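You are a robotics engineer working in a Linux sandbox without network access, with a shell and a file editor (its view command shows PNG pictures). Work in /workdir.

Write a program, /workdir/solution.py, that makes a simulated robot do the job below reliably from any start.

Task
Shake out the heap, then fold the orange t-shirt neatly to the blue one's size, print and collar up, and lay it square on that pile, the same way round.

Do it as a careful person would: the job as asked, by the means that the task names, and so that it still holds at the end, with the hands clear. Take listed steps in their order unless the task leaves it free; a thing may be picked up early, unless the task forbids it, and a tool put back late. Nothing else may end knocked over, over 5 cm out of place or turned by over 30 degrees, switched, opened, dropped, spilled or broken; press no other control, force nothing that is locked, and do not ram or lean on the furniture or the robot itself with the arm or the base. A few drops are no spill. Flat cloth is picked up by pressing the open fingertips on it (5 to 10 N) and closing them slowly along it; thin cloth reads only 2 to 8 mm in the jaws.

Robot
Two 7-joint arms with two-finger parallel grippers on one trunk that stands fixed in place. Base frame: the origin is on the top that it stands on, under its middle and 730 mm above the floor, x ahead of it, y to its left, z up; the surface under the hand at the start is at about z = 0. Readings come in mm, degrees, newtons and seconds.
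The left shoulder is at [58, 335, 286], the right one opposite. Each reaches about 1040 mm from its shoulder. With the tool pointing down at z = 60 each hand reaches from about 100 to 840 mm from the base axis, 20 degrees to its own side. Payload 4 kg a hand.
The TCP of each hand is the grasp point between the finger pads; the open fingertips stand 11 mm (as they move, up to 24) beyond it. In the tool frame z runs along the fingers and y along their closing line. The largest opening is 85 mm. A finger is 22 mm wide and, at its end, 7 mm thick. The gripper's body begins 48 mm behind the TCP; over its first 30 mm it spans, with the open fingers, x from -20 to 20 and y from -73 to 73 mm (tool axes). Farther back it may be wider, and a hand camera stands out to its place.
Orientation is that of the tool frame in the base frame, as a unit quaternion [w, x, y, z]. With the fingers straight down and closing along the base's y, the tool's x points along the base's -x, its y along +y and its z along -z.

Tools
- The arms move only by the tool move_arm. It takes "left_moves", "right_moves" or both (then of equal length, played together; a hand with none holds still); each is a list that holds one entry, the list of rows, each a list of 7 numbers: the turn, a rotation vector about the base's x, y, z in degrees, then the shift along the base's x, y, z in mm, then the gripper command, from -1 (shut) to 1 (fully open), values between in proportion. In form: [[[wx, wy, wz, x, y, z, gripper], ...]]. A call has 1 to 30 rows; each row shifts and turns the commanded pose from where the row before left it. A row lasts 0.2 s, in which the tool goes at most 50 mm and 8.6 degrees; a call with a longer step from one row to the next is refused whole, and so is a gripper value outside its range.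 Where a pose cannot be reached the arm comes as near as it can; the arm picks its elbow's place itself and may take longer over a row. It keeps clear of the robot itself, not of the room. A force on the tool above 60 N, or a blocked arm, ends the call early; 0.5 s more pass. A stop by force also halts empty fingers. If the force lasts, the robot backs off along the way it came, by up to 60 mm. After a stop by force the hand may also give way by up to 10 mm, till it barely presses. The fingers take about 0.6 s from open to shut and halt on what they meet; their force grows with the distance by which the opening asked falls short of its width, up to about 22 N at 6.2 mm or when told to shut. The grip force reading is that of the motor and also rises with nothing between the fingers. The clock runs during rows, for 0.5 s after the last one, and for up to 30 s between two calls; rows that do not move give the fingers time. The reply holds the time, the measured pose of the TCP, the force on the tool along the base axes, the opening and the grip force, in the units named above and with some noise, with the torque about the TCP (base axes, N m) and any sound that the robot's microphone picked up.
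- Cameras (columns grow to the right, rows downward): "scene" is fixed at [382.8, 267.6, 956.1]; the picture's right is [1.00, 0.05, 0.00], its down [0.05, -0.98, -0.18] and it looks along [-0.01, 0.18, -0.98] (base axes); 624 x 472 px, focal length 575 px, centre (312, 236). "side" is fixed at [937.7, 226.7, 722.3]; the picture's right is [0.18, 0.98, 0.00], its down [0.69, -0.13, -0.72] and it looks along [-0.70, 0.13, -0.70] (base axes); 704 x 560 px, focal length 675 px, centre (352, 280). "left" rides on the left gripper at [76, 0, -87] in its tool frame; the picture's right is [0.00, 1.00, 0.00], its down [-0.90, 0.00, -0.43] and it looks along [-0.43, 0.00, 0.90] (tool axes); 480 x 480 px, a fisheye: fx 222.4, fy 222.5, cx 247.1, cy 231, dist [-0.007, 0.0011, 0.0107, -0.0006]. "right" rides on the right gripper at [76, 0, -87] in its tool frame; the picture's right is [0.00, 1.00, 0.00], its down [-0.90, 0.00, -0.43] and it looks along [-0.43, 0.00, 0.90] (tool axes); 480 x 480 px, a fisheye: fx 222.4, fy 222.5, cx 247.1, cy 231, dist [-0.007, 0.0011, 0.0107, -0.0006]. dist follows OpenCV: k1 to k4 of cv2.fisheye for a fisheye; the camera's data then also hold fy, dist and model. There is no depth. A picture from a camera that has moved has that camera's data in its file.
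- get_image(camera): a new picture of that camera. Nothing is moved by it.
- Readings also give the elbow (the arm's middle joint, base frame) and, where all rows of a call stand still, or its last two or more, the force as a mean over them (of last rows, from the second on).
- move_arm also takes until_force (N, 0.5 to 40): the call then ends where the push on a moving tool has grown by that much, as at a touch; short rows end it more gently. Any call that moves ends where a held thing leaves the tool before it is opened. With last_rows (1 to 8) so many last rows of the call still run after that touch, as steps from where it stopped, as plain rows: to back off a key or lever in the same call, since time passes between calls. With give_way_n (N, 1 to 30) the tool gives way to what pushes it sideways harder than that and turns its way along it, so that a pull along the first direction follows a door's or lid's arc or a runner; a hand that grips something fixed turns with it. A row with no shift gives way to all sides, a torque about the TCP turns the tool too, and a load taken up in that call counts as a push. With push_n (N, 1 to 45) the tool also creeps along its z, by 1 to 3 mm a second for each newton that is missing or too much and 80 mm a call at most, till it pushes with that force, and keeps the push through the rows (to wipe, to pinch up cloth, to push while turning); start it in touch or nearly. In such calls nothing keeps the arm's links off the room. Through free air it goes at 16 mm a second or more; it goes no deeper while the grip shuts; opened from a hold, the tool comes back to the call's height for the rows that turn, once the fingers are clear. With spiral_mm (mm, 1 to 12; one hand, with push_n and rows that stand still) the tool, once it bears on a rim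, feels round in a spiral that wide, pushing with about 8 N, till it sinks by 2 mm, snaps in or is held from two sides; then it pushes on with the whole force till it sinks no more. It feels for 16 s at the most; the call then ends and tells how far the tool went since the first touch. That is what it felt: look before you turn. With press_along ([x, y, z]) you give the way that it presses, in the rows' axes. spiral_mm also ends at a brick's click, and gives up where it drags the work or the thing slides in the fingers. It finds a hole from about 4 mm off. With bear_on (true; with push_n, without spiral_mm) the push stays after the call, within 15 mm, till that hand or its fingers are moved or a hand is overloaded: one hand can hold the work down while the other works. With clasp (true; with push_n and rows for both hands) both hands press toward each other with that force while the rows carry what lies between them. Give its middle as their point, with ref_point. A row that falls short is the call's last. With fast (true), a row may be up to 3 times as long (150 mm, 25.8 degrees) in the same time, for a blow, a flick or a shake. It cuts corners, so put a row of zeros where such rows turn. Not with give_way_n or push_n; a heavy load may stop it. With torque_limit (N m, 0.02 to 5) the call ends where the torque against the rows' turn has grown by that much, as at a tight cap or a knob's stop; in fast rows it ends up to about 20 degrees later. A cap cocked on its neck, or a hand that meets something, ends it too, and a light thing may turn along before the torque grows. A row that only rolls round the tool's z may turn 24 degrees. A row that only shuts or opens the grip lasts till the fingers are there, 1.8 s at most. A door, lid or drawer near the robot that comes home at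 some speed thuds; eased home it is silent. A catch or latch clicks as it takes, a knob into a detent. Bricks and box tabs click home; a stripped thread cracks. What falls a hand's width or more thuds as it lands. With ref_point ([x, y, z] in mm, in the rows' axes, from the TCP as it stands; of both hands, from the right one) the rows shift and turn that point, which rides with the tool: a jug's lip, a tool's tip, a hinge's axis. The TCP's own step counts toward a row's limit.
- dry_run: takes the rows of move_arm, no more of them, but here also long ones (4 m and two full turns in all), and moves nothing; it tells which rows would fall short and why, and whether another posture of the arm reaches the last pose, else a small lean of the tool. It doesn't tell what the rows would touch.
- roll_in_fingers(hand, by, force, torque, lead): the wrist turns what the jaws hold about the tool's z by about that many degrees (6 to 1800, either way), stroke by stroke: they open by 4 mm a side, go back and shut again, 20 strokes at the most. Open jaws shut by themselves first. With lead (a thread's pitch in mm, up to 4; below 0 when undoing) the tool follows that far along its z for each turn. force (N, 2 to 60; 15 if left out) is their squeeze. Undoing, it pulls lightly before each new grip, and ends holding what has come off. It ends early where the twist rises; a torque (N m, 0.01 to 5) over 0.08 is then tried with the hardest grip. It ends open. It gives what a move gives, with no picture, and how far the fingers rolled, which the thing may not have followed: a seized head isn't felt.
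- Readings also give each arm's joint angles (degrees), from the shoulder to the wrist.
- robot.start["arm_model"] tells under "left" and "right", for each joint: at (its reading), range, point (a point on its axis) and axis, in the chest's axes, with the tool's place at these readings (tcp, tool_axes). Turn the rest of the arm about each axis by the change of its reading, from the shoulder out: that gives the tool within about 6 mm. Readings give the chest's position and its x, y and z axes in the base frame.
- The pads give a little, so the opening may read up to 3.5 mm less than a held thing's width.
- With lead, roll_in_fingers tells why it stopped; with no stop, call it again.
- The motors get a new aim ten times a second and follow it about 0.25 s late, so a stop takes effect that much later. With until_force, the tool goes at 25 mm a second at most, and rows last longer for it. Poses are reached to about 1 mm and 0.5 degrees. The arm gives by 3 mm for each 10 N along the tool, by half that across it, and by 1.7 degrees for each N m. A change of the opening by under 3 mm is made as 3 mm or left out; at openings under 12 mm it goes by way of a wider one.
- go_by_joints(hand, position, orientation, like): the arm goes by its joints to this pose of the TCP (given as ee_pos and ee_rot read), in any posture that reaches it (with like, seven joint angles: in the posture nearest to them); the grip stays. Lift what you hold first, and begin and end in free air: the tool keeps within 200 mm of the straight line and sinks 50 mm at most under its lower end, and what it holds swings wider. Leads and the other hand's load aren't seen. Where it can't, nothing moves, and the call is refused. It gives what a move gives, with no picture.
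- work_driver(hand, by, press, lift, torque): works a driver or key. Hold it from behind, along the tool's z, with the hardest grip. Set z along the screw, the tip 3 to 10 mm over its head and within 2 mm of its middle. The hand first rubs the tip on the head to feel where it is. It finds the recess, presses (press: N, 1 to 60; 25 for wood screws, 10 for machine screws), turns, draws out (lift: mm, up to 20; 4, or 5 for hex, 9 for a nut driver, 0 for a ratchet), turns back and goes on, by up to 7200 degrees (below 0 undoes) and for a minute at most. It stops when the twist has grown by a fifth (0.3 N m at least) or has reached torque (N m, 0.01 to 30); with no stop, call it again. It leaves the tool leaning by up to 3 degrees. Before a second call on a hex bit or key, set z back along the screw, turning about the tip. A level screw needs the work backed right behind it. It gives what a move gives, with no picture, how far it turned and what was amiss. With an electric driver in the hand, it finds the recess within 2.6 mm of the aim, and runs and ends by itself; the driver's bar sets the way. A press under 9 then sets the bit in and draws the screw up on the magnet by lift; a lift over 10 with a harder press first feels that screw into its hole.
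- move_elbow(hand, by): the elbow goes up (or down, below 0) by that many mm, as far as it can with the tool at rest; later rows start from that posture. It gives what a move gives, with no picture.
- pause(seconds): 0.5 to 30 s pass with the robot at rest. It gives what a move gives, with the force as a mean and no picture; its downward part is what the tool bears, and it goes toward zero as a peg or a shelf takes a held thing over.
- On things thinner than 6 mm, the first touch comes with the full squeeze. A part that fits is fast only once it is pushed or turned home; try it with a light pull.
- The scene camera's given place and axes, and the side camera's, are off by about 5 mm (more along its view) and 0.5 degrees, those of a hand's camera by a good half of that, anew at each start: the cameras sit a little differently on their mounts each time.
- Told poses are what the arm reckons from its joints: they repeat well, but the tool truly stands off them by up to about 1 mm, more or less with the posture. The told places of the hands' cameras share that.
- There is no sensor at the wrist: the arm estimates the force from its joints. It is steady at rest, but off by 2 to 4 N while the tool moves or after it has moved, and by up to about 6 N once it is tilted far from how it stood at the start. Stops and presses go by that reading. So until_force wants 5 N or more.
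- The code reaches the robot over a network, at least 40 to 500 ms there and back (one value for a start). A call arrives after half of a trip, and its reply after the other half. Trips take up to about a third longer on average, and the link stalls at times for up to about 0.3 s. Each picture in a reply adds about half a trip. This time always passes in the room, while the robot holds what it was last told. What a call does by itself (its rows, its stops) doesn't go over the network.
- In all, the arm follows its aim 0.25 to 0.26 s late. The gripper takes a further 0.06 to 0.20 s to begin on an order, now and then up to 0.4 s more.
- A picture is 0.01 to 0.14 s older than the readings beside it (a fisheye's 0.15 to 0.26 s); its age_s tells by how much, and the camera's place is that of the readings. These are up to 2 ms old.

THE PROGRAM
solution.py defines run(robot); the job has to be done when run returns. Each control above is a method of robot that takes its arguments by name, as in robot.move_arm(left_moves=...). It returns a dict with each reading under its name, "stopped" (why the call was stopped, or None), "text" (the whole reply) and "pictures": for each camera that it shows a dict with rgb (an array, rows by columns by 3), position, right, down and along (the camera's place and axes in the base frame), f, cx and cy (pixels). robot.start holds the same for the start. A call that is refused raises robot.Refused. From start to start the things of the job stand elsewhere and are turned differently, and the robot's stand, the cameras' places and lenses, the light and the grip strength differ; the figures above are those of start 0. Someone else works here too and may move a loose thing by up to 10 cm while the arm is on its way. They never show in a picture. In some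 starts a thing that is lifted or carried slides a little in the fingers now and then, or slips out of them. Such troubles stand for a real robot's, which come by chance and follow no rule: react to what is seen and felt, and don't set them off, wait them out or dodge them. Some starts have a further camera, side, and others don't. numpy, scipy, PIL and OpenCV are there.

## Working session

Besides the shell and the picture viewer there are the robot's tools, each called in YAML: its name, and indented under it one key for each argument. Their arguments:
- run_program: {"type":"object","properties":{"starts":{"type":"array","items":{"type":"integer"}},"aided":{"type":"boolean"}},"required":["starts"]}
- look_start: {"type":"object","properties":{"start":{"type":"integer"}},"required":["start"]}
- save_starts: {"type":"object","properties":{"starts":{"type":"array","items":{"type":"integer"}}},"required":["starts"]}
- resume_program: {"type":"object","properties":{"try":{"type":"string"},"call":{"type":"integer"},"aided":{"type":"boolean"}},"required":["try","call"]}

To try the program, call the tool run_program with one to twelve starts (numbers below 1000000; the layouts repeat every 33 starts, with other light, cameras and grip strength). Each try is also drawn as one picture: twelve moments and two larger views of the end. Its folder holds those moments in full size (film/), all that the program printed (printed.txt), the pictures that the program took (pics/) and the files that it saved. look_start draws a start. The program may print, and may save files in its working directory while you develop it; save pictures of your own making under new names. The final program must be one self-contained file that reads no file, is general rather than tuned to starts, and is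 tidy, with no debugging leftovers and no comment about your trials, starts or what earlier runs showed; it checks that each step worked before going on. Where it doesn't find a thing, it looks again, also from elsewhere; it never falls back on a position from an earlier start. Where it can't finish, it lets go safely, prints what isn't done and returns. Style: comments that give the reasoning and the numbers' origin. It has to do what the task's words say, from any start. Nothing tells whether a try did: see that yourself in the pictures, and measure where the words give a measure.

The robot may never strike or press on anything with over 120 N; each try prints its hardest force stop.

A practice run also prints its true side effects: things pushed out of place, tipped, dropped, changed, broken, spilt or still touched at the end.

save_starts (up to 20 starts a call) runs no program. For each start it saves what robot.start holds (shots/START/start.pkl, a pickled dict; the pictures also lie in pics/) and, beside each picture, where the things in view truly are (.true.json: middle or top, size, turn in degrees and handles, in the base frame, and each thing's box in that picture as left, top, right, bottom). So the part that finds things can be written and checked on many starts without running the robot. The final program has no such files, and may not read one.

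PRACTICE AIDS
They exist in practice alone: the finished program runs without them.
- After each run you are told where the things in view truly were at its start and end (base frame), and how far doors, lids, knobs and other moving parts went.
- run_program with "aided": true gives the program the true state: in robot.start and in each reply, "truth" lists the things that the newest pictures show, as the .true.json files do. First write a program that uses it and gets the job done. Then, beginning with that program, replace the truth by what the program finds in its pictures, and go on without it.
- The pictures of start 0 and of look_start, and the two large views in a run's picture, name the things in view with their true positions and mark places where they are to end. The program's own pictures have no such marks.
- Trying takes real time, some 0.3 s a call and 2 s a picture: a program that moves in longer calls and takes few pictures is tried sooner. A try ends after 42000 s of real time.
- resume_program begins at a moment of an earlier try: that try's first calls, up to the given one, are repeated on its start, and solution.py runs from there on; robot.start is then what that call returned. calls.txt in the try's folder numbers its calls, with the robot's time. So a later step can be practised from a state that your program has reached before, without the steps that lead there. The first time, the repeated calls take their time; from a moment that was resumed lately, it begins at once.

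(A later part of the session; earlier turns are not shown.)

```bash
cd /workdir; ls; wc -l src/*.py dev/*.py; cat build.sh; cat dev/variants.py; cat dev/tail.py
```

```text
build.sh
dev
pics
runs
shots
solution.py
src
start0
   158 src/a_geometry.py
   198 src/b_vision.py
   341 src/c_arms.py
   152 src/d_scene.py
   121 src/e_tracks.py
   341 src/f_job.py
    41 dev/base0.py
    81 dev/base1.py
    93 dev/base2.py
   287 dev/e1.py
    52 dev/e2.py
     8 dev/ed.py
    60 dev/exp2.py
    20 dev/geo.py
    23 dev/kin.py
    21 dev/lay.py
  1311 dev/lib.py
    18 dev/looks.py
    90 dev/mock.py
    15 dev/mont.py
    13 dev/o1.py
    18 dev/o2.py
    21 dev/o3.py
    29 dev/o4.py
    13 dev/overview.py
     9 dev/prof.py
    25 dev/seq.py
    14 dev/show.py
    14 dev/sn.py
    18 dev/t1.py
    19 dev/t2.py
    15 dev/t3.py
    27 dev/t4.py
    10 dev/t5.py
    11 dev/t6.py
    69 dev/tail.py
     3 dev/variants.py
    14 dev/why.py
     4 dev/z.py
  3777 total
cd /workdir; cat src/[a-f]_*.py > dev/lib.py
if [ "$1" = final ]; then cp dev/lib.py solution.py; else cat dev/lib.py dev/tail.py dev/variants.py > solution.py; fi
CAP=7000;SNAP=True
S=dict(PACKET_BITE=32,PACKET_OVER=22);B=dict(PACKET_BITE=60,PACKET_OVER=42);U=dict(STACK_LEAN=0)
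VARIANTS={113:{},115:{**S},108:{**B},120:{**U},117:{**S,**U},102:{**B,**U},110:dict(STACK_LEAN=60),116:dict(PACKET_LAYERS=11),122:dict(LEAD=55),107:dict(LEAD=55,**S),118:dict(PACKET_Z=24),100:dict(PACKET_Z=24,**U)}


# ======================= development only =======================
import os, sys, time, pickle, traceback
class Halt(BaseException): pass
def say(*a):
    with open('log.txt','a') as f: print(*a,file=f)
def ints(x): return str(np.rint(np.asarray(x,float)).astype(int).tolist()).replace(' ','')
class Spy:
    def __init__(s,r,cap):
        s.r=r;s.Refused=r.Refused;s.t0=time.time();s.cap=cap;s.n=0;s.T=s.B=None;s.t=0
        s.start=r.start if 'left_ee_pos' in r.start else r.pause(seconds=0.5)
    def note(s,tag,r):
        s.n+=1
        for t in r.get('truth') or []:
            if 'orange' in t['name']:s.T=t
            if 'blue t' in t['name']:s.B=t
        if 'time' not in r:return r
        s.t=r['time'];st=[f.name for f in traceback.extract_stack() if f.name not in('note','follow','must_follow','move_arm','w')]
        say(s.n,'.'.join(st[-2:]),tag,'t',r['time'],'real %.0f'%(time.time()-s.t0),*['| %s z%.1f F%s w%s'%(ints(r[h+'_ee_pos'][:2]),r[h+'_ee_pos'][2],ints(r[h+'_ft_force']),r[h+'_opening']) for h in HANDS],(r['stopped'] or '')[:110])
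        say('    #q',*[ints(r[h+'_joint angles']) for h in HANDS])
        for l in r['text'].split('\n'):
            if l and not l.startswith(('time','left_','right_','chest','left joints','right joints','stopped')): say('    !',l[:220])
        if s.T: say('    #T',ints(s.T['own_corners']),ints(s.T['neck']),{k:v for k,v in s.T.items() if k not in('own_corners','neck','name','box','corners','centre')})
        if time.time()-s.t0>s.cap: raise Halt()
        return r
    def move_arm(s,**k): return s.note('[%d]'%len(k['left_moves'][0]),s.r.move_arm(**k))
    def pause(s,**k): return s.note('',s.r.pause(**k))
    def get_image(s,**k): return s.note('',s.r.get_image(**k))
    def go_by_joints(s,**k):
        try: return s.note(k['hand']+ints(k['like']),s.r.go_by_joints(**k))
        except s.Refused as e: say('    ! refused',str(e)[:200]);raise
def hook(owner,name,after=None,before=None):
    f=getattr(owner,name)
    def w(*a,**k):
        if before: before(*a,**k)
        r=f(*a,**k)
        if after: after(r,*a,**k)
        return r
    setattr(owner,name,w)
_run=run
def run(robot):
    G=globals();n=int(os.getcwd().split('start')[-1].split('_')[0]) if 'start' in os.getcwd() else 0
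    v=VARIANTS.get(n,{});G.update(v);say('variant',v);spy=Spy(robot,CAP);e=Arms.easiest
    def easy(a,plans,extra=0.):
        who=[f.name for f in traceback.extract_stack() if f.name not in('easy','best_site','make_fold','w')][-1];c=a.rated(plans,True)[1] if who!='look' or MOCK else 0
        try:r=e(a,plans,extra)
        except NoRoom: say('plan',who,'- NO%.0f'%np.min(c));raise
        if who!='look' or MOCK: say('plan',who,ints(r[1]),'%.0f/%.0f'%(c[r[1]],(c+extra)[r[1]]))
        return r
    Arms.easiest=easy;MOCK='mock' in os.getcwd()
    def shot(views,sc,*a,**k):
        pickle.dump(dict(views=[(v.camera,v.layers['clear']>0) for v in views],T=spy.T,B=spy.B,table=np.packbits(sc.table),t=spy.t),open('look_%03d.pkl'%spy.n,'wb'))
        if sc.pile and spy.B: say('pile',spy.n,ints(sc.pile.size),'off',ints(local(sc.pile.centre,np.array(spy.B['centre'][:2]),toward(spy.B['yaw']+90))),'%.1f'%wrap(bearing(sc.pile.axis)-spy.B['yaw']-90))
    hook(Scene,'photograph',shot)
    hook(Cloth,'__init__',lambda r,c,*a:say('cloth',spy.n,'overlap %.3f'%c.overlap,'flat',c.flat(),'up',c.print_up,ints(c.origin),ints(bearing(c.axis)),'hems',len(c.hems())))
    hook(Box,'__init__',lambda r,b,*a:sys._getframe(3).f_code.co_name!='photograph' and say('box',spy.n,ints(b.centre),ints(bearing(b.axis)),ints(b.size),'out %.0f full %.2f'%(b.sticks_out,b.fullness)))
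    hook(Setback,'__init__',lambda r,s,*a:say('SETBACK',*a))
    def snap(*a,**k):
        for c in('side','scene'):
            try: spy.get_image(camera=c);break
            except robot.Refused: pass
    if SNAP:
        late=lambda *a,**k:any(f.name in('stack','fold') for f in traceback.extract_stack()) and snap()
        hook(Job,'carry',late);hook(Job,'release',late);hook(Job,'pinch',lambda *a:any(f.name=='stack' for f in traceback.extract_stack()) and snap())
    try:_run(spy)
    except Halt: say('HALT')
    except Exception: say(traceback.format_exc())
    say('END t',spy.t,spy.T,spy.B)
```

```bash
cd /workdir; cat src/a_geometry.py src/b_vision.py
```

```text
"""Shake out a t-shirt, fold it to the size of the folded ones and lay it on their pile.

The shirt is only ever gripped while it lies on the table, and each step is
chosen from what the two hand cameras see there:

  heap             lift it by a tip, shake it and trail it out: its far end is a corner
  two far corners  stretch it between the hands, shake it, lay it down: the hem lies open
  hem              take both its corners and lay the shirt flat, print down
  flat shirt       fold both sides in, then the hem up
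  packet           take it by the fold and lay it on the pile, which turns the print up

Lengths are in mm, angles in degrees and forces in N, all in the base frame.
"""
import contextlib
import itertools

import cv2
import numpy as np
from scipy import ndimage
from scipy.spatial import cKDTree
from scipy.spatial.transform import Rotation

HANDS = ("left", "right")


class Setback(Exception):
    """A step did not work; the hands let go and the job goes on from what is seen."""


class NoRoom(Setback):
    """The arms have no safe way to make a step; nothing has moved."""


class Stuck(Exception):
    """The job cannot be finished."""


# ---------------------------------------------------------------- plane geometry

def length(v):
    return np.linalg.norm(v, axis=-1)


def unit(v):
    return v / (length(v)[..., None] + 1e-9)


def dot(a, b):
    return np.sum(a * b, axis=-1)


def bearing(v):
    return np.degrees(np.arctan2(v[..., 1], v[..., 0]))


def toward(angle):
    return np.stack([np.cos(np.radians(angle)), np.sin(np.radians(angle))], -1)


def right_of(v):
    return np.stack([v[..., 1], -v[..., 0]], -1)


def wrap(angle, period=360):
    return (angle + period / 2) % period - period / 2


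def placed(points, origin, axis):
    """Points given as (across, along) in a frame at origin whose 'along' is axis."""
    points = np.asarray(points, float)
    return origin + points[..., :1] * right_of(axis) + points[..., 1:] * axis


def local(points, origin, axis):
    """The inverse of placed()."""
    return np.stack([dot(points - origin, right_of(axis)), dot(points - origin, axis)], -1)


def resampled(polygon, step):
    """Evenly spaced points along a closed polygon."""
    ring = np.vstack([polygon, polygon[:1]]).astype(float)
    way = np.r_[0, np.cumsum(length(np.diff(ring, axis=0)))]
    at = np.arange(0, way[-1], step)
    return np.column_stack([np.interp(at, way, ring[:, k]) for k in (0, 1)])


def covering(polygon, step=50):
    """Points on and in a polygon."""
    polygon = np.asarray(polygon, np.float32)
    grid = itertools.product(*(np.arange(low, high, step, dtype=float) for low, high in zip(polygon.min(0), polygon.max(0))))
    return np.vstack([polygon, resampled(polygon, step), *(p for p in grid if cv2.pointPolygonTest(polygon, p, False) > 0)])


def excess(value, limit, scale):
    """A cost that is zero up to the limit and 1 at one scale beyond it."""
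    return (np.maximum(value - limit, 0) / scale) ** 2


# ---------------------------------------------------------------- maps of the table

# Maps cover what the arms reach, in cells of about one hand camera pixel.
CELL = 2.0
MAP_CORNER = np.array([-200.0, -950.0])
MAP_XY = MAP_CORNER + CELL * np.stack(np.meshgrid(np.arange(620), np.arange(950)), -1)


def lookup(grid, points):
    cells = np.rint((points - MAP_CORNER) / CELL).astype(int)
    return grid[cells[..., 1].clip(0, grid.shape[0] - 1), cells[..., 0].clip(0, grid.shape[1] - 1)]


def filled(polygon):
    mask = np.zeros(MAP_XY.shape[:2], np.uint8)
    cv2.fillPoly(mask, [np.rint((polygon - MAP_CORNER) / CELL).astype(np.int32)], 1)
    return mask > 0


def depth_inside(mask):
    """Distance from the mask's border, negative outside it."""
    inner, outer = (cv2.distanceTransform(m.astype(np.uint8), cv2.DIST_L2, 5) for m in (mask, ~mask))
    return CELL * np.clip(np.where(mask, inner - 0.5, 0.5 - outer), -1000, 1000)


def disc(diameter):
    cells = int(diameter / CELL) | 1
    return cv2.getStructuringElement(cv2.MORPH_ELLIPSE, (cells, cells))


def opened(mask, diameter):
    return cv2.morphologyEx(mask.astype(np.uint8), cv2.MORPH_OPEN, disc(diameter)) > 0


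def closed(mask, diameter):
    return cv2.morphologyEx(mask.astype(np.uint8), cv2.MORPH_CLOSE, disc(diameter)) > 0


def area(mask):
    return mask.sum() * CELL ** 2


def main_patch(mask, within):
    """The connected patch that covers most of 'within', with its holes filled."""
    labels, _ = ndimage.label(mask)
    counts = np.bincount(labels[within & mask], minlength=1)
    if not counts.any():
        return np.zeros_like(mask)
    return ndimage.binary_fill_holes(labels == counts.argmax())


def outline(mask):
    rings, _ = cv2.findContours(mask.astype(np.uint8), cv2.RETR_EXTERNAL, cv2.CHAIN_APPROX_NONE)
    return MAP_CORNER + CELL * max(rings, key=cv2.contourArea)[:, 0]


def hull(points):
    return cv2.convexHull(points.astype(np.float32))[:, 0].astype(float)


# ---------------------------------------------------------------- seeing

class View:
    """A hand camera's picture, sorted by colour and laid onto level planes."""

    def __init__(self, picture, obstacles=()):
        self.camera, self.pixels = picture, {}
        rgb = cv2.GaussianBlur(np.asarray(picture["rgb"], np.float32), (0, 0), 0.8) + 3
        # Colour ratios don't change with shade; taken against the wood's, nor with the light.
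        red = np.log(rgb[..., 0] / rgb[..., 1])
        warm = np.log(rgb[..., 0] / rgb[..., 2])
        rows, columns = np.indices(red.shape)
        # The lens's circle, without the part that shows the hand's own fingers.
        clear = np.hypot(columns - picture["cx"], rows - picture["cy"]) < 1.06 * picture["f"]
        clear &= rows - picture["cy"] < np.where(np.abs(columns - picture["cx"]) < 125, 15, 60)
        clear = clear.astype(np.uint8)
        for *centre, radius in obstacles:
            rim, ahead = self.project(centre + radius * unit(np.array(list(itertools.product((-1, 0, 1), repeat=3)))))
            if ahead.any():
                cv2.fillConvexPoly(clear, np.rint(hull(rim)).astype(np.int32), 0)
        woody = (clear > 0) & (red > 0.12) & (red < 0.46) & (warm - red > 0.24)
        wood_red, wood_warm = (np.median(red[woody]), np.median(warm[woody])) if woody.sum() > 2000 else (0.28, 0.75)
        red, warm = red - wood_red, warm - wood_warm
        # Against the wood the shirt is 0.35 redder, the floor 0.5 and the blue shirt 1.2 colder.
        # In blue light the ironing board's cover is over twice as bright, the floor about as bright.
        pale = np.log(rgb[..., 2] / np.median(rgb[woody if woody.any() else ~woody, 2])) - 0.5
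        self.layers = {"clear": clear - 0.5, "pale": pale, "orange": red - 0.17, "blue": -0.68 - warm,
                       "wood": np.minimum(0.11 - np.abs(red - 0.02), 0.24 - np.abs(warm))}

    def project(self, points):
        """Pixels of points in the fisheye picture, and whether they lie in its field."""
        camera = self.camera
        ray = points - np.asarray(camera["position"])
        x, y, z = (ray @ np.asarray(camera[axis]) for axis in ("right", "down", "along"))
        off_axis = np.hypot(x, y) + 1e-9
        angle = np.arctan2(off_axis, z)
        scale = angle * np.polyval([*camera["dist"][::-1], 1], np.minimum(angle, 1.3) ** 2) / off_axis
        return np.stack([camera["cx"] + camera["f"] * scale * x, camera["cy"] + camera["fy"] * scale * y], -1), angle < 1.3

    def laid(self, z, *images):
        if z not in self.pixels:
            self.pixels[z] = self.project(np.dstack([MAP_XY, np.full(MAP_XY.shape[:2], z)]))[0].astype(np.float32)
        return [cv2.remap(image.astype(np.float32), self.pixels[z], None, cv2.INTER_LINEAR, borderValue=-1)
                for image in images]

    def shows(self, colour, z):
        """Maps of where the plane at height z has that colour, and of where it is seen at all."""
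        score, clear = self.laid(z, self.layers[colour], self.layers["clear"])
        return (score > 0) & (clear > 0), clear > 0


def agreed(views, colour, z, within):
    """The patch of that colour at height z on which the views agree.

    Their borders are averaged where they differ by no more than the cameras'
    mounting error (4 mm each). A larger difference is the parallax of something
    higher, and there the innermost border is the true one.
    """
    depths = []
    for view in views:
        mask, seen = view.shows(colour, z)
        patch = closed(main_patch(closed(opened(mask, 6), 10), within), 26)
        patch = ndimage.binary_fill_holes(patch)
        depth = np.where(patch, depth_inside(patch | ~seen), depth_inside(patch))
        depths.append(np.ma.array(depth, mask=~(seen | patch)))
    depths = np.ma.stack(depths)
    return main_patch(np.minimum(depths.mean(0), depths.min(0) + 4).filled(-1) > 0, within)


def print_on(views, colour, z, patch):
    """The print is what lacks the cloth's colour well inside its outline."""
    inner = depth_inside(patch) > 14
    return max((inner & seen & ~mask for mask, seen in (view.shows(colour, z) for view in views)), key=area)


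def seen_whole(views, z, patch):
    seen = np.any([view.shows("clear", z)[1] for view in views], 0)
    return (lookup(depth_inside(seen), outline(patch)) > 5).mean() > 0.95


class Box:
    """The rectangle of a folded shirt; its axis points from the fold to the collar."""

    def __init__(self, mask, collar_way):
        self.mask = mask
        rim = outline(mask)
        sides = toward(cv2.minAreaRect(rim.astype(np.float32))[2] + np.arange(0, 360, 90))
        self.axis = sides[np.argmax(sides @ collar_way)]
        self.centre = MAP_XY[mask].mean(0)
        # The two long sides give the direction better than the rounded corners do.
        for _ in range(3):
            s, t = local(rim, self.centre, self.axis).T
            middle = np.abs(t) < 0.32 * np.ptp(t)
            (slope_a, left), (slope_b, right) = (np.polyfit(t[middle & side], s[middle & side], 1) for side in (s < 0, s > 0))
            fold = np.median(t[(t < 0) & (np.abs(s) < 0.4 * (right - left))])
            collar = np.percentile(t, 97)
            self.centre = placed([(left + right) / 2, (fold + collar) / 2], self.centre, self.axis)
            self.axis = unit(placed([(slope_a + slope_b) / 2, 1], 0, self.axis))
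        self.size = np.array([right - left, collar - fold]) + CELL
        self.sticks_out = (np.abs(local(rim, self.centre, self.axis)) - self.size / 2).max()
        self.fullness = area(mask) / self.size.prod()

    def point(self, across, along):
        """A point in shares of the size, from -0.5 to 0.5."""
        return placed(self.size * (across, along), self.centre, self.axis)

    def corners(self):
        return np.array([self.point(*share) for share in ((-.5, -.5), (.5, -.5), (.5, .5), (-.5, .5))])


# The pile is two folded shirts of 21 mm each.
PILE_TOP = 42.0


def find_folded(views, colour, z, mask):
    """A folded shirt that shows its print, which lies in the half away from the collar."""
    if area(mask) < 150 ** 2 or not seen_whole(views, z, mask):
        return None
    convex = filled(hull(outline(mask)))
    marks = print_on(views, colour, z, convex)
    if not 500 < area(marks) < 12000:  # the whole print covers about 6000 mm2
        return None
    box = Box(convex, unit(MAP_XY[convex].mean(0) - MAP_XY[marks].mean(0)))
    return box if 0.85 < box.fullness < 1.1 else None


# Half the outline of the shirt lying flat, as (across, along) from the middle of its hem,
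# measured in the hand cameras' pictures.
HEM_CORNER, ARMPIT, CUFF_LOW, CUFF_TOP = (158, 0), (158, 250), (205, 250), (246, 330)
SHOULDER, COLLAR_END, NAPE = (155, 386), (50, 433), (0, 424)
HALF_SHIRT = np.array([HEM_CORNER, ARMPIT, CUFF_LOW, CUFF_TOP, SHOULDER, COLLAR_END], float)
SHIRT = np.vstack([HALF_SHIRT, [NAPE], HALF_SHIRT[::-1] * (-1, 1)])
SHIRT_RIM = resampled(SHIRT, 8)
ON_BODY = np.abs(SHIRT_RIM[:, 0]) <= ARMPIT[0]
SHIRT_LENGTH = COLLAR_END[1]


def matched(origin, axis, tree, weights=1.0, rounds=15):
    """Move the shirt's outline rigidly onto the nearest points of a seen outline."""
    for reach in np.geomspace(40, 8, rounds):
        distance, nearest = tree.query(placed(SHIRT_RIM, origin, axis))
        trust = weights / (1 + (distance / reach) ** 2)
        model_mean, seen_mean = (np.average(p, 0, trust) for p in (SHIRT_RIM, tree.data[nearest]))
        model, seen = SHIRT_RIM - model_mean, tree.data[nearest] - seen_mean
        axis = unit(trust @ (model[:, 1:] * seen - model[:, :1] * right_of(seen)))
        origin = seen_mean - placed(model_mean, 0, axis)
    return origin, axis


class Cloth:
    """What is seen of the orange shirt."""

    def __init__(self, views, mask, z):
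        self.mask = mask
        self.rim = resampled(outline(mask), 3)
        self.tree = cKDTree(self.rim)
        self.depth = depth_inside(mask)
        self.centre = MAP_XY[mask].mean(0)
        self.print_up = area(print_on(views, "orange", z, mask)) > 300
        middle = SHIRT_RIM.mean(0)
        fits = [matched(self.centre - placed(middle, 0, axis), axis, self.tree) for axis in toward(np.arange(0, 360, 30))]
        shapes = [filled(placed(SHIRT, *fit)) for fit in fits]
        overlaps = [(shape & mask).sum() / (shape | mask).sum() for shape in shapes]
        self.overlap = max(overlaps)
        self.origin, self.axis = matched(*fits[np.argmax(overlaps)], self.tree, ON_BODY)

    def flat(self):
        """The body lies open. A cuff may be turned over, as long as it stays outside the side fold."""
        missing = -lookup(self.depth, placed(SHIRT_RIM[ON_BODY], self.origin, self.axis))
        across = local(self.rim, self.origin, self.axis)[:, 0]
        return (self.overlap > 0.85 and missing.max() < 22 and missing.mean() < 8
                and min(across.max(), -across.min()) > ARMPIT[0] + 20)

    def tips(self):
        """Corners of the outline, their outward directions and the share of cloth round them."""
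        corners = cv2.approxPolyDP(hull(self.rim).astype(np.float32), 6, True)[:, 0].astype(float)
        cells = MAP_XY[self.mask]
        near = [cells[length(cells - corner) < 45] for corner in corners]
        outward = unit(corners - [part.mean(0) for part in near])
        bluntness = np.array([len(part) for part in near]) * CELL ** 2 / (np.pi * 45 ** 2)
        return corners, outward, bluntness

    def hems(self):
        """Straight edges of the hem's length between two square corners, as (corners, inward)."""
        corners, _, _ = self.tips()
        found = []
        for a, b in itertools.permutations(corners, 2):
            half, middle, inward = length(b - a) / 2, (a + b) / 2, -right_of(unit(b - a))
            if not 0.86 < half / HEM_CORNER[0] < 1.08 or lookup(self.depth, middle + 40 * inward) < 15:
                continue
            edge = [(s, 0) for s in np.linspace(-half, half, 12)]
            sides = [(s, t) for s in (-half, half) for t in (15, 30, 45, 60, 75, 90)]
            error = np.sqrt(np.mean(lookup(self.depth, placed(edge + sides, middle, inward)) ** 2))
            if error < 14:
                found.append((error, np.array([a, b]), inward))
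        return [hem[1:] for hem in sorted(found, key=lambda hem: hem[0])]
```

```bash
cd /workdir; cat src/c_arms.py
```

```text
# ---------------------------------------------------------------- a model of the arms

# From robot.start["arm_model"]; the shut fingertips stand 24 mm beyond the TCP.
SHOULDERS = np.array([[60.0, 330.0, 286.0], [60.0, -330.0, 286.0]])
UPPER_ARM, FOREARM, TIP = 421.0, 314.0, 24.3
WRIST_TO_TIP = 309.5 + TIP
# The elbow's range keeps the wrist 243 to 735 mm from the shoulder, and the wrist bends
# by 117 degrees at most; these leave a margin.
NEAREST, FARTHEST, MOST_BEND = 275.0, 712.0, 104.0

# A pose is 7 numbers: the place of the shut fingertips, the bearing of the tool's x
# (the camera's side), the lean of the fingers from straight down as a vector, the opening.
XY, XYZ, Z, HEADING, LEAN, WIDTH = slice(0, 2), slice(0, 3), 2, 3, slice(4, 6), 6
UPRIGHT = np.zeros(2)


def pose(xy, z, heading, lean=UPRIGHT, width=0.0):
    xy = np.asarray(xy, float)
    parts = xy[..., 0], xy[..., 1], z, heading, lean[..., 0], lean[..., 1], width
    return np.stack(np.broadcast_arrays(*parts), -1)


def altered(q, z=None, width=None, shift=UPRIGHT):
    return pose(q[..., XY] + shift, q[..., Z] if z is None else z, q[..., HEADING], q[..., LEAN],
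                q[..., WIDTH] if width is None else width)


def track(*poses):
    """One hand's poses in a row; leading axes number alternatives."""
    return np.stack(np.broadcast_arrays(*poses), -2)


HOVER, TOUCH, SHUT, CARRY = 0, 1, 2, 3  # the steps that a pinching hand's track begins with

# Open jaws stand this wide: enough to gather a grip of cloth, and slim beside the other hand.
JAWS = 45.0
# An idle hand waits ahead of its own shoulder and outward, higher than the hands start.
PARKED = np.array([pose((400, 490), 360, 25, width=JAWS), pose((400, -490), 360, -25, width=JAWS)])


def orientation(q):
    flat = q.reshape(-1, 7)
    lean = Rotation.from_rotvec(np.c_[right_of(flat[:, LEAN]), np.zeros(len(flat))], degrees=True)
    return lean * Rotation.from_euler("xz", np.c_[np.full(len(flat), 180), flat[:, HEADING]], degrees=True)


def finger_axis(q):
    tilt = np.radians(length(q[..., LEAN]))[..., None]
    return np.concatenate([unit(q[..., LEAN]) * np.sin(tilt), -np.cos(tilt)], -1)


def azimuth(hand, xy):
    return bearing(xy - SHOULDERS[hand, XY])


def angle_between(a, b):
    return np.degrees(np.arccos(dot(unit(a), unit(b)).clip(-1, 1)))


def raised_elbow(hand, wrist):
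    line = wrist - SHOULDERS[hand]
    span = length(line).clip(150, UPPER_ARM + FOREARM - 1)[..., None]
    line = unit(line)
    along = (span ** 2 + UPPER_ARM ** 2 - FOREARM ** 2) / (2 * span)
    up = unit([0, 0, 1] - line * line[..., 2:])
    return SHOULDERS[hand] + along * line + np.sqrt(UPPER_ARM ** 2 - along ** 2) * up


def within_reach(hand, q, line=None):
    """The pose with the fingers leant, along a line if given, just so far that elbow and wrist stay in range."""
    q = q.copy()
    outward = unit(q[..., XY] - SHOULDERS[hand, XY])
    if line is not None:
        outward = line * np.sign(dot(line, outward))[..., None]
    for _ in range(8):
        fingers = finger_axis(q)
        wrist = q[..., XYZ] - WRIST_TO_TIP * fingers
        span = length(wrist - SHOULDERS[hand])
        bend = angle_between(wrist - raised_elbow(hand, wrist), fingers)
        more = np.degrees((span - span.clip(NEAREST, FARTHEST)) / WRIST_TO_TIP) + 0.6 * np.maximum(bend - MOST_BEND, 0)
        q[..., LEAN] += outward * more.clip(-12, 12)[..., None]
    return q


def posture(hand, q):
    """Tool axes, wrist and elbow of an arm that holds its elbow up."""
    axes = orientation(q).as_matrix().reshape(q.shape[:-1] + (3, 3))
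    wrist = q[..., XYZ] - WRIST_TO_TIP * axes[..., 2]
    return axes, wrist, raised_elbow(hand, wrist)


# An arm as a chain of balls: four on the upper arm, two on the forearm, then those of the hand as
# (x, y and z from the wrist, share of the opening added to y, radius): its body, two cameras, two fingers.
HAND_BALLS = np.array([(0, 0, 0, 0, 58), (0, 0, 80, 0, 48), (0, 0, 160, 0, 48), (0, 0, 220, 0, 42),
                       (76, 0, 222, 0, 28), (-50, 0, 150, 0, 35)]
                      + [(0, side * y, z, side * share, radius) for side in (1, -1)
                         for y, z, share, radius in ((42, 238, 0.06, 25), (15, 281, 0.5, 19), (1, 322, 0.5, 12))])
BALL_RADII = np.r_[55, 55, 55, 65, 50, 50, HAND_BALLS[:, 4]]
UPPER, LOWER, HAND = slice(0, 3), slice(3, None), slice(7, None)
# The two arms' columns and the camera post between them.
FIXED_BALLS = np.array([[x, y, z, 50] for x, y, _ in SHOULDERS for z in range(30, 300, 64)]
                       + [[0, 0, 30, 48]] + [[0, 0, z, 28] for z in range(90, 900, 60)], float)


def balls(hand, axes, wrist, elbow, width):
    shoulder = SHOULDERS[hand]
    arm = np.stack([shoulder + (elbow - shoulder) * k for k in (0.25, 0.5, 0.75, 1)]
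                   + [elbow + (wrist - elbow) * k for k in (1 / 3, 2 / 3)], -2)
    parts = HAND_BALLS[:, XYZ] + width[..., None, None] * np.outer(HAND_BALLS[:, 3], (0, 1, 0))
    return np.concatenate([arm, wrist[..., None, :] + parts @ np.swapaxes(axes, -1, -2)], -2).astype(np.float32)


def gap(a, radii_a, b, radii_b):
    b = b.astype(np.float32)
    squared = dot(a, a)[..., :, None] + dot(b, b)[..., None, :] - 2 * a @ np.swapaxes(b, -1, -2)
    return (np.sqrt(np.abs(squared)) - np.add.outer(radii_a, radii_b).astype(np.float32)).min((-1, -2))


def clearance(body, obstacles):
    """The gap between an arm's balls and things given as (map of the distance from it, its height)."""
    return np.min([np.full(body.shape[:-1], 999.0)] + [
        np.hypot(lookup(distance, body[..., XY]).clip(0), (body[..., Z] - top).clip(0)) - BALL_RADII
        for distance, top in obstacles], (0, -1))


MOST_STRAIN = 12


def strain(plans, obstacles):
    """How awkward plans [..., hand, step, pose] are: under 1 is easy, over MOST_STRAIN is not tried."""
    between = [plans[..., :-1, :] + np.diff(plans, axis=-2) * k for k in (1 / 3, 2 / 3)]
    plans = np.concatenate([plans] + between, -2)
    cost, bodies = 0, []
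    for hand in (0, 1):
        asked = plans[..., hand, :, :]
        q = within_reach(hand, asked)
        axes, wrist, elbow = posture(hand, q)
        body = balls(hand, axes, wrist, elbow, q[..., WIDTH])
        span = length(wrist - SHOULDERS[hand])
        bend = angle_between(wrist - elbow, axes[..., 2])
        hinge = np.cross(axes[..., 2], wrist - elbow)
        roll = q[..., HEADING] - azimuth(hand, q[..., XY])
        roll += wrap(np.degrees(np.arctan2(-dot(hinge, axes[..., 0]), dot(hinge, axes[..., 1]))) - roll)
        # Leant along their closing line, open fingers don't both reach the table.
        pinching = (q[..., Z] < 8) * (q[..., WIDTH] > 40)
        uneven = np.abs(dot(q[..., LEAN] - asked[..., LEAN], axes[..., XY, 1])) * pinching
        lean = length(q[..., LEAN])
        cost = (cost + excess(span, FARTHEST + 3, 5) + excess(-span, 3 - NEAREST, 8)
                + excess(bend, MOST_BEND + 1, 3) + excess(-bend, -22, 14)  # a straight wrist is singular
                + excess(np.abs(roll), 145, 8) + excess(np.abs(roll), 60, 300)  # joint 7 ends at 175
                + excess(lean, 0, 35) + excess(lean * pinching, 20, 6) + excess(uneven, 0, 1.5)
                + excess(-gap(body[..., LOWER, :], BALL_RADII[LOWER], FIXED_BALLS[:, XYZ], FIXED_BALLS[:, 3]), -40, 9)
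                + excess(-gap(body[..., HAND, :], BALL_RADII[HAND], body[..., UPPER, :], BALL_RADII[UPPER]), -30, 11)
                + excess(-clearance(body, obstacles), -8, 2.3))
        bodies.append(body)
    cost = cost + excess(-gap(bodies[0], BALL_RADII, bodies[1], BALL_RADII), -70, 15)
    return 0.85 * cost.max(-1) + 0.15 * cost.mean(-1)


def both(hand, own, other):
    """Plans from the track of one hand and that of the other."""
    pair = np.broadcast_arrays(own, other)
    return np.stack(pair[::-1] if hand else pair, -3)


def either_way(first, second):
    """Plans with each hand on either track."""
    return np.stack([both(0, first, second), both(1, first, second)])


def alone(own):
    """Plans with either hand on the track and the other one parked."""
    return np.stack([both(hand, own, PARKED[1 - hand]) for hand in (0, 1)])


def pinching_hands(plans):
    """Which hands of plans [..., hand, step, pose] begin with a pinch."""
    widths = plans[..., WIDTH]
    return (widths[..., HOVER] > 0) & (widths[..., :CARRY].min(-1) == 0)


def wrist_choices(plans):
    """Four versions of each plan, and which of them are distinct.

    The jaws work the same half a turn on, so a pinching hand has a choice of its two mildest rolls.
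    Where it has to lean, it does so about its closing line, so that both fingers touch down.
    """
    plans, free = plans.copy(), pinching_hands(plans)
    flips = np.zeros((2,) + plans.shape)
    for hand in (0, 1):
        own = plans[..., hand, :, :][free[..., hand]]
        if len(own):
            touch = own[:, TOUCH]
            lean = within_reach(hand, touch, toward(touch[:, HEADING]))[:, LEAN] - touch[:, LEAN]
            lean = unit(lean) * length(lean).clip(0, 45)[:, None]
            own[:, :CARRY, LEAN] += lean[:, None]
            own[:, :CARRY, Z] += corner_drop(lean)[:, None]
            roll = own[..., HEADING] - azimuth(hand, own[..., XY])
            middle = (roll.max(-1) + roll.min(-1))[:, None] / 2
            own[..., HEADING] += wrap(middle, 180) - middle
            plans[..., hand, :, :][free[..., hand]] = own
            flips[hand][..., hand, :, HEADING][free[..., hand]] = -np.copysign(180, wrap(middle, 180))
    return (np.stack([plans, plans + flips[0], plans + flips[1], plans + flips[0] + flips[1]]),
            np.stack([np.ones_like(free[..., 0]), free[..., 0], free[..., 1], free.all(-1)]))


def corner_drop(lean):
    """How much lower than its middle a leant fingertip's corner is; the tip's flat is 14 mm wide."""
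    return 7 * np.radians(length(lean))


# ---------------------------------------------------------------- moving

TRAVEL = 85  # mm a row for empty hands in free air


class Arms:
    """Turns poses into rows and keeps track of what was last commanded."""

    def __init__(self, robot):
        self.robot = robot
        self.reading = robot.start
        self.obstacles = []
        self.aim = np.array([self.measured(hand) for hand in (0, 1)])

    def read(self, hand, name):
        return np.array(self.reading[f"{HANDS[hand]}_{name}"], float)

    def joint_sense(self, hand):
        """The arms are mirrored: joints 1 and 7 of the left one count clockwise."""
        return 1 if hand else -1

    def measured(self, hand):
        turn = Rotation.from_quat(np.roll(self.read(hand, "ee_rot"), -1))
        axis = turn.apply([0, 0, 1])
        tip = self.read(hand, "ee_pos") + TIP * axis
        lean = unit(axis[XY]) * angle_between(axis, np.array([0, 0, -1.0]))
        upright = Rotation.from_rotvec([*right_of(-lean), 0], degrees=True) * turn
        about = azimuth(hand, tip[XY]) + self.joint_sense(hand) * self.read(hand, "joint angles")[6]
        heading = about + wrap(bearing(upright.apply([1, 0, 0])) - about)
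        return pose(tip[XY], tip[Z], heading, lean, min(self.read(hand, "opening"), 85.0))

    def body(self, hand):
        q = self.measured(hand)
        return balls(hand, *posture(hand, q)[:2], self.read(hand, "elbow"), q[WIDTH])

    def rated(self, plans, from_here=False):
        """Plans [..., hand, step, pose] with the best rolls of the wrists, and their strain."""
        choices, distinct = wrist_choices(plans)
        tried = choices[distinct]
        if from_here:
            tried = np.concatenate([np.broadcast_to(self.aim[:, None], (len(tried), 2, 1, 7)), tried], -2)
        cost = np.full(distinct.shape, np.inf)
        cost[distinct] = np.concatenate([strain(tried[k:k + 100], self.obstacles) for k in range(0, len(tried), 100)])
        return np.take_along_axis(choices, cost.argmin(0)[None, ..., None, None, None], 0)[0], cost.min(0)

    def easiest(self, plans, extra=0.0):
        """The safe plan with the least strain plus extra cost, and its index."""
        plans, cost = self.rated(plans, from_here=True)
        # A posture that is awkward already must not keep the arms from leaving it.
        limit = max(MOST_STRAIN, strain(track(self.aim), self.obstacles) + 4)
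        if cost.min() > limit:
            raise NoRoom("the arms have no room for the next step")
        best = np.unravel_index(np.where(cost > limit, np.inf, cost + extra).argmin(), cost.shape)
        return plans[best], best

    def holds(self, hand):
        """Empty jaws shut to 0.0 mm; a single layer of the shirt reads over 1 mm."""
        return self.aim[hand, WIDTH] == 0 and self.read(hand, "opening") > 0.6

    def steps(self, start, goal, stride, turn):
        """Poses [step, hand] from start to goal, at most a stride and a turn apart."""
        def at(shares):
            line = start + (goal - start) * shares[:, None, None]
            return np.stack([within_reach(hand, line[:, hand]) for hand in (0, 1)], 1)

        shares = np.linspace(0, 1, 61)
        change = np.diff(at(shares), axis=0)
        swing = np.hypot(change[..., HEADING], length(change[..., LEAN]))
        effort = np.r_[0, np.cumsum(np.maximum(length(change[..., XYZ]) / stride, swing / turn).max(1) + 1e-9)]
        count = max(1, int(np.ceil(effort[-1] - 1e-3)))
        return at(np.interp(np.linspace(0, effort[-1], count + 1)[1:], effort, shares))

    def follow(self, plan, stride=48, fast=False, **options):
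        """Move through plan [hand, step, pose]; stride is in mm a row, one value or one a step."""
        poses = [self.aim]
        goals = np.swapaxes(plan, 0, 1)
        for start, goal, pace in zip([self.aim, *goals], goals, np.broadcast_to(stride, len(goals))):
            poses.extend(self.steps(start, goal, pace, 13 if fast else 7.8))
        for hand, way in enumerate(np.swapaxes(poses, 0, 1)):
            gaps = clearance(balls(hand, *posture(hand, way), way[:, WIDTH]), self.obstacles)
            if gaps.min() < min(gaps[0], 0) - 3:
                raise NoRoom("something stands in the hands' way")
        rows, ends = [], []
        for before, after in zip(poses, poses[1:]):
            turn = (orientation(after) * orientation(before).inv()).as_rotvec(degrees=True)
            shift = (after - before)[:, XYZ] - TIP * (finger_axis(after) - finger_axis(before))
            size = max(length(turn).max() / 8.5, length(shift).max() / 49.5) / (3 if fast else 1)
            parts = int(size) + 1
            grip = 5 * np.rint(after[:, WIDTH] / 5) / 42.5 - 1  # the jaws don't follow steps under 3 mm
            rows += [np.c_[turn / parts, shift / parts, grip]] * parts
            ends += [before + (after - before) * (k + 1) / parts for k in range(parts)]
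        for first in range(0, len(rows), 30):
            part = np.array(rows[first:first + 30])
            self.reading = self.robot.move_arm(left_moves=[part[:, 0].tolist()], right_moves=[part[:, 1].tolist()],
                                               fast=fast, **options)
            self.aim = ends[first + len(part) - 1].copy()
            # A pressed hand gives 3 mm for 10 N, so 20 mm off means that the rows weren't played.
            missed = max(length(self.measured(hand)[XYZ] - self.aim[hand, XYZ]) for hand in (0, 1)) > 20
            if self.reading["stopped"] or missed or "out of reach" in self.reading["text"]:
                for hand in (0, 1):
                    self.aim[hand, :WIDTH] = self.measured(hand)[:WIDTH]
                if self.reading["stopped"] or missed or first + 30 < len(rows):
                    return False
        return True

    def must_follow(self, plan, stride=48, fast=False):
        if not self.follow(plan, stride, fast):
            raise Setback(f"a move ended early ({self.reading['stopped'] or 'out of reach'})")

    def raise_elbow(self, hand):
        """Rolling the wrist makes the elbow drift sideways; put it back where strain() expects it."""
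        q = self.aim[hand]
        axes, wrist, elbow = posture(hand, q)
        joints = self.read(hand, "joint angles")
        if length(self.read(hand, "elbow") - elbow) < 45 and max(abs(joints[2]), abs(joints[4]) - 30) < 45:
            return
        ahead = azimuth(hand, wrist[XY])
        upper, sense = elbow - SHOULDERS[hand], self.joint_sense(hand)
        like = [sense * ahead, np.degrees(np.arctan2(upper[XY] @ toward(ahead), upper[Z])), 0,
                angle_between(upper, wrist - elbow), 0, angle_between(wrist - elbow, axes[:, 2]),
                sense * (q[HEADING] - ahead)]
        try:
            self.reading = self.robot.go_by_joints(
                hand=HANDS[hand], position=(q[XYZ] - TIP * axes[:, 2]).tolist(),
                orientation=np.roll(orientation(q).as_quat()[0], 1).tolist(), like=[float(a) for a in like])
        except self.robot.Refused:
            return
        self.aim[hand, :WIDTH] = self.measured(hand)[:WIDTH]
```

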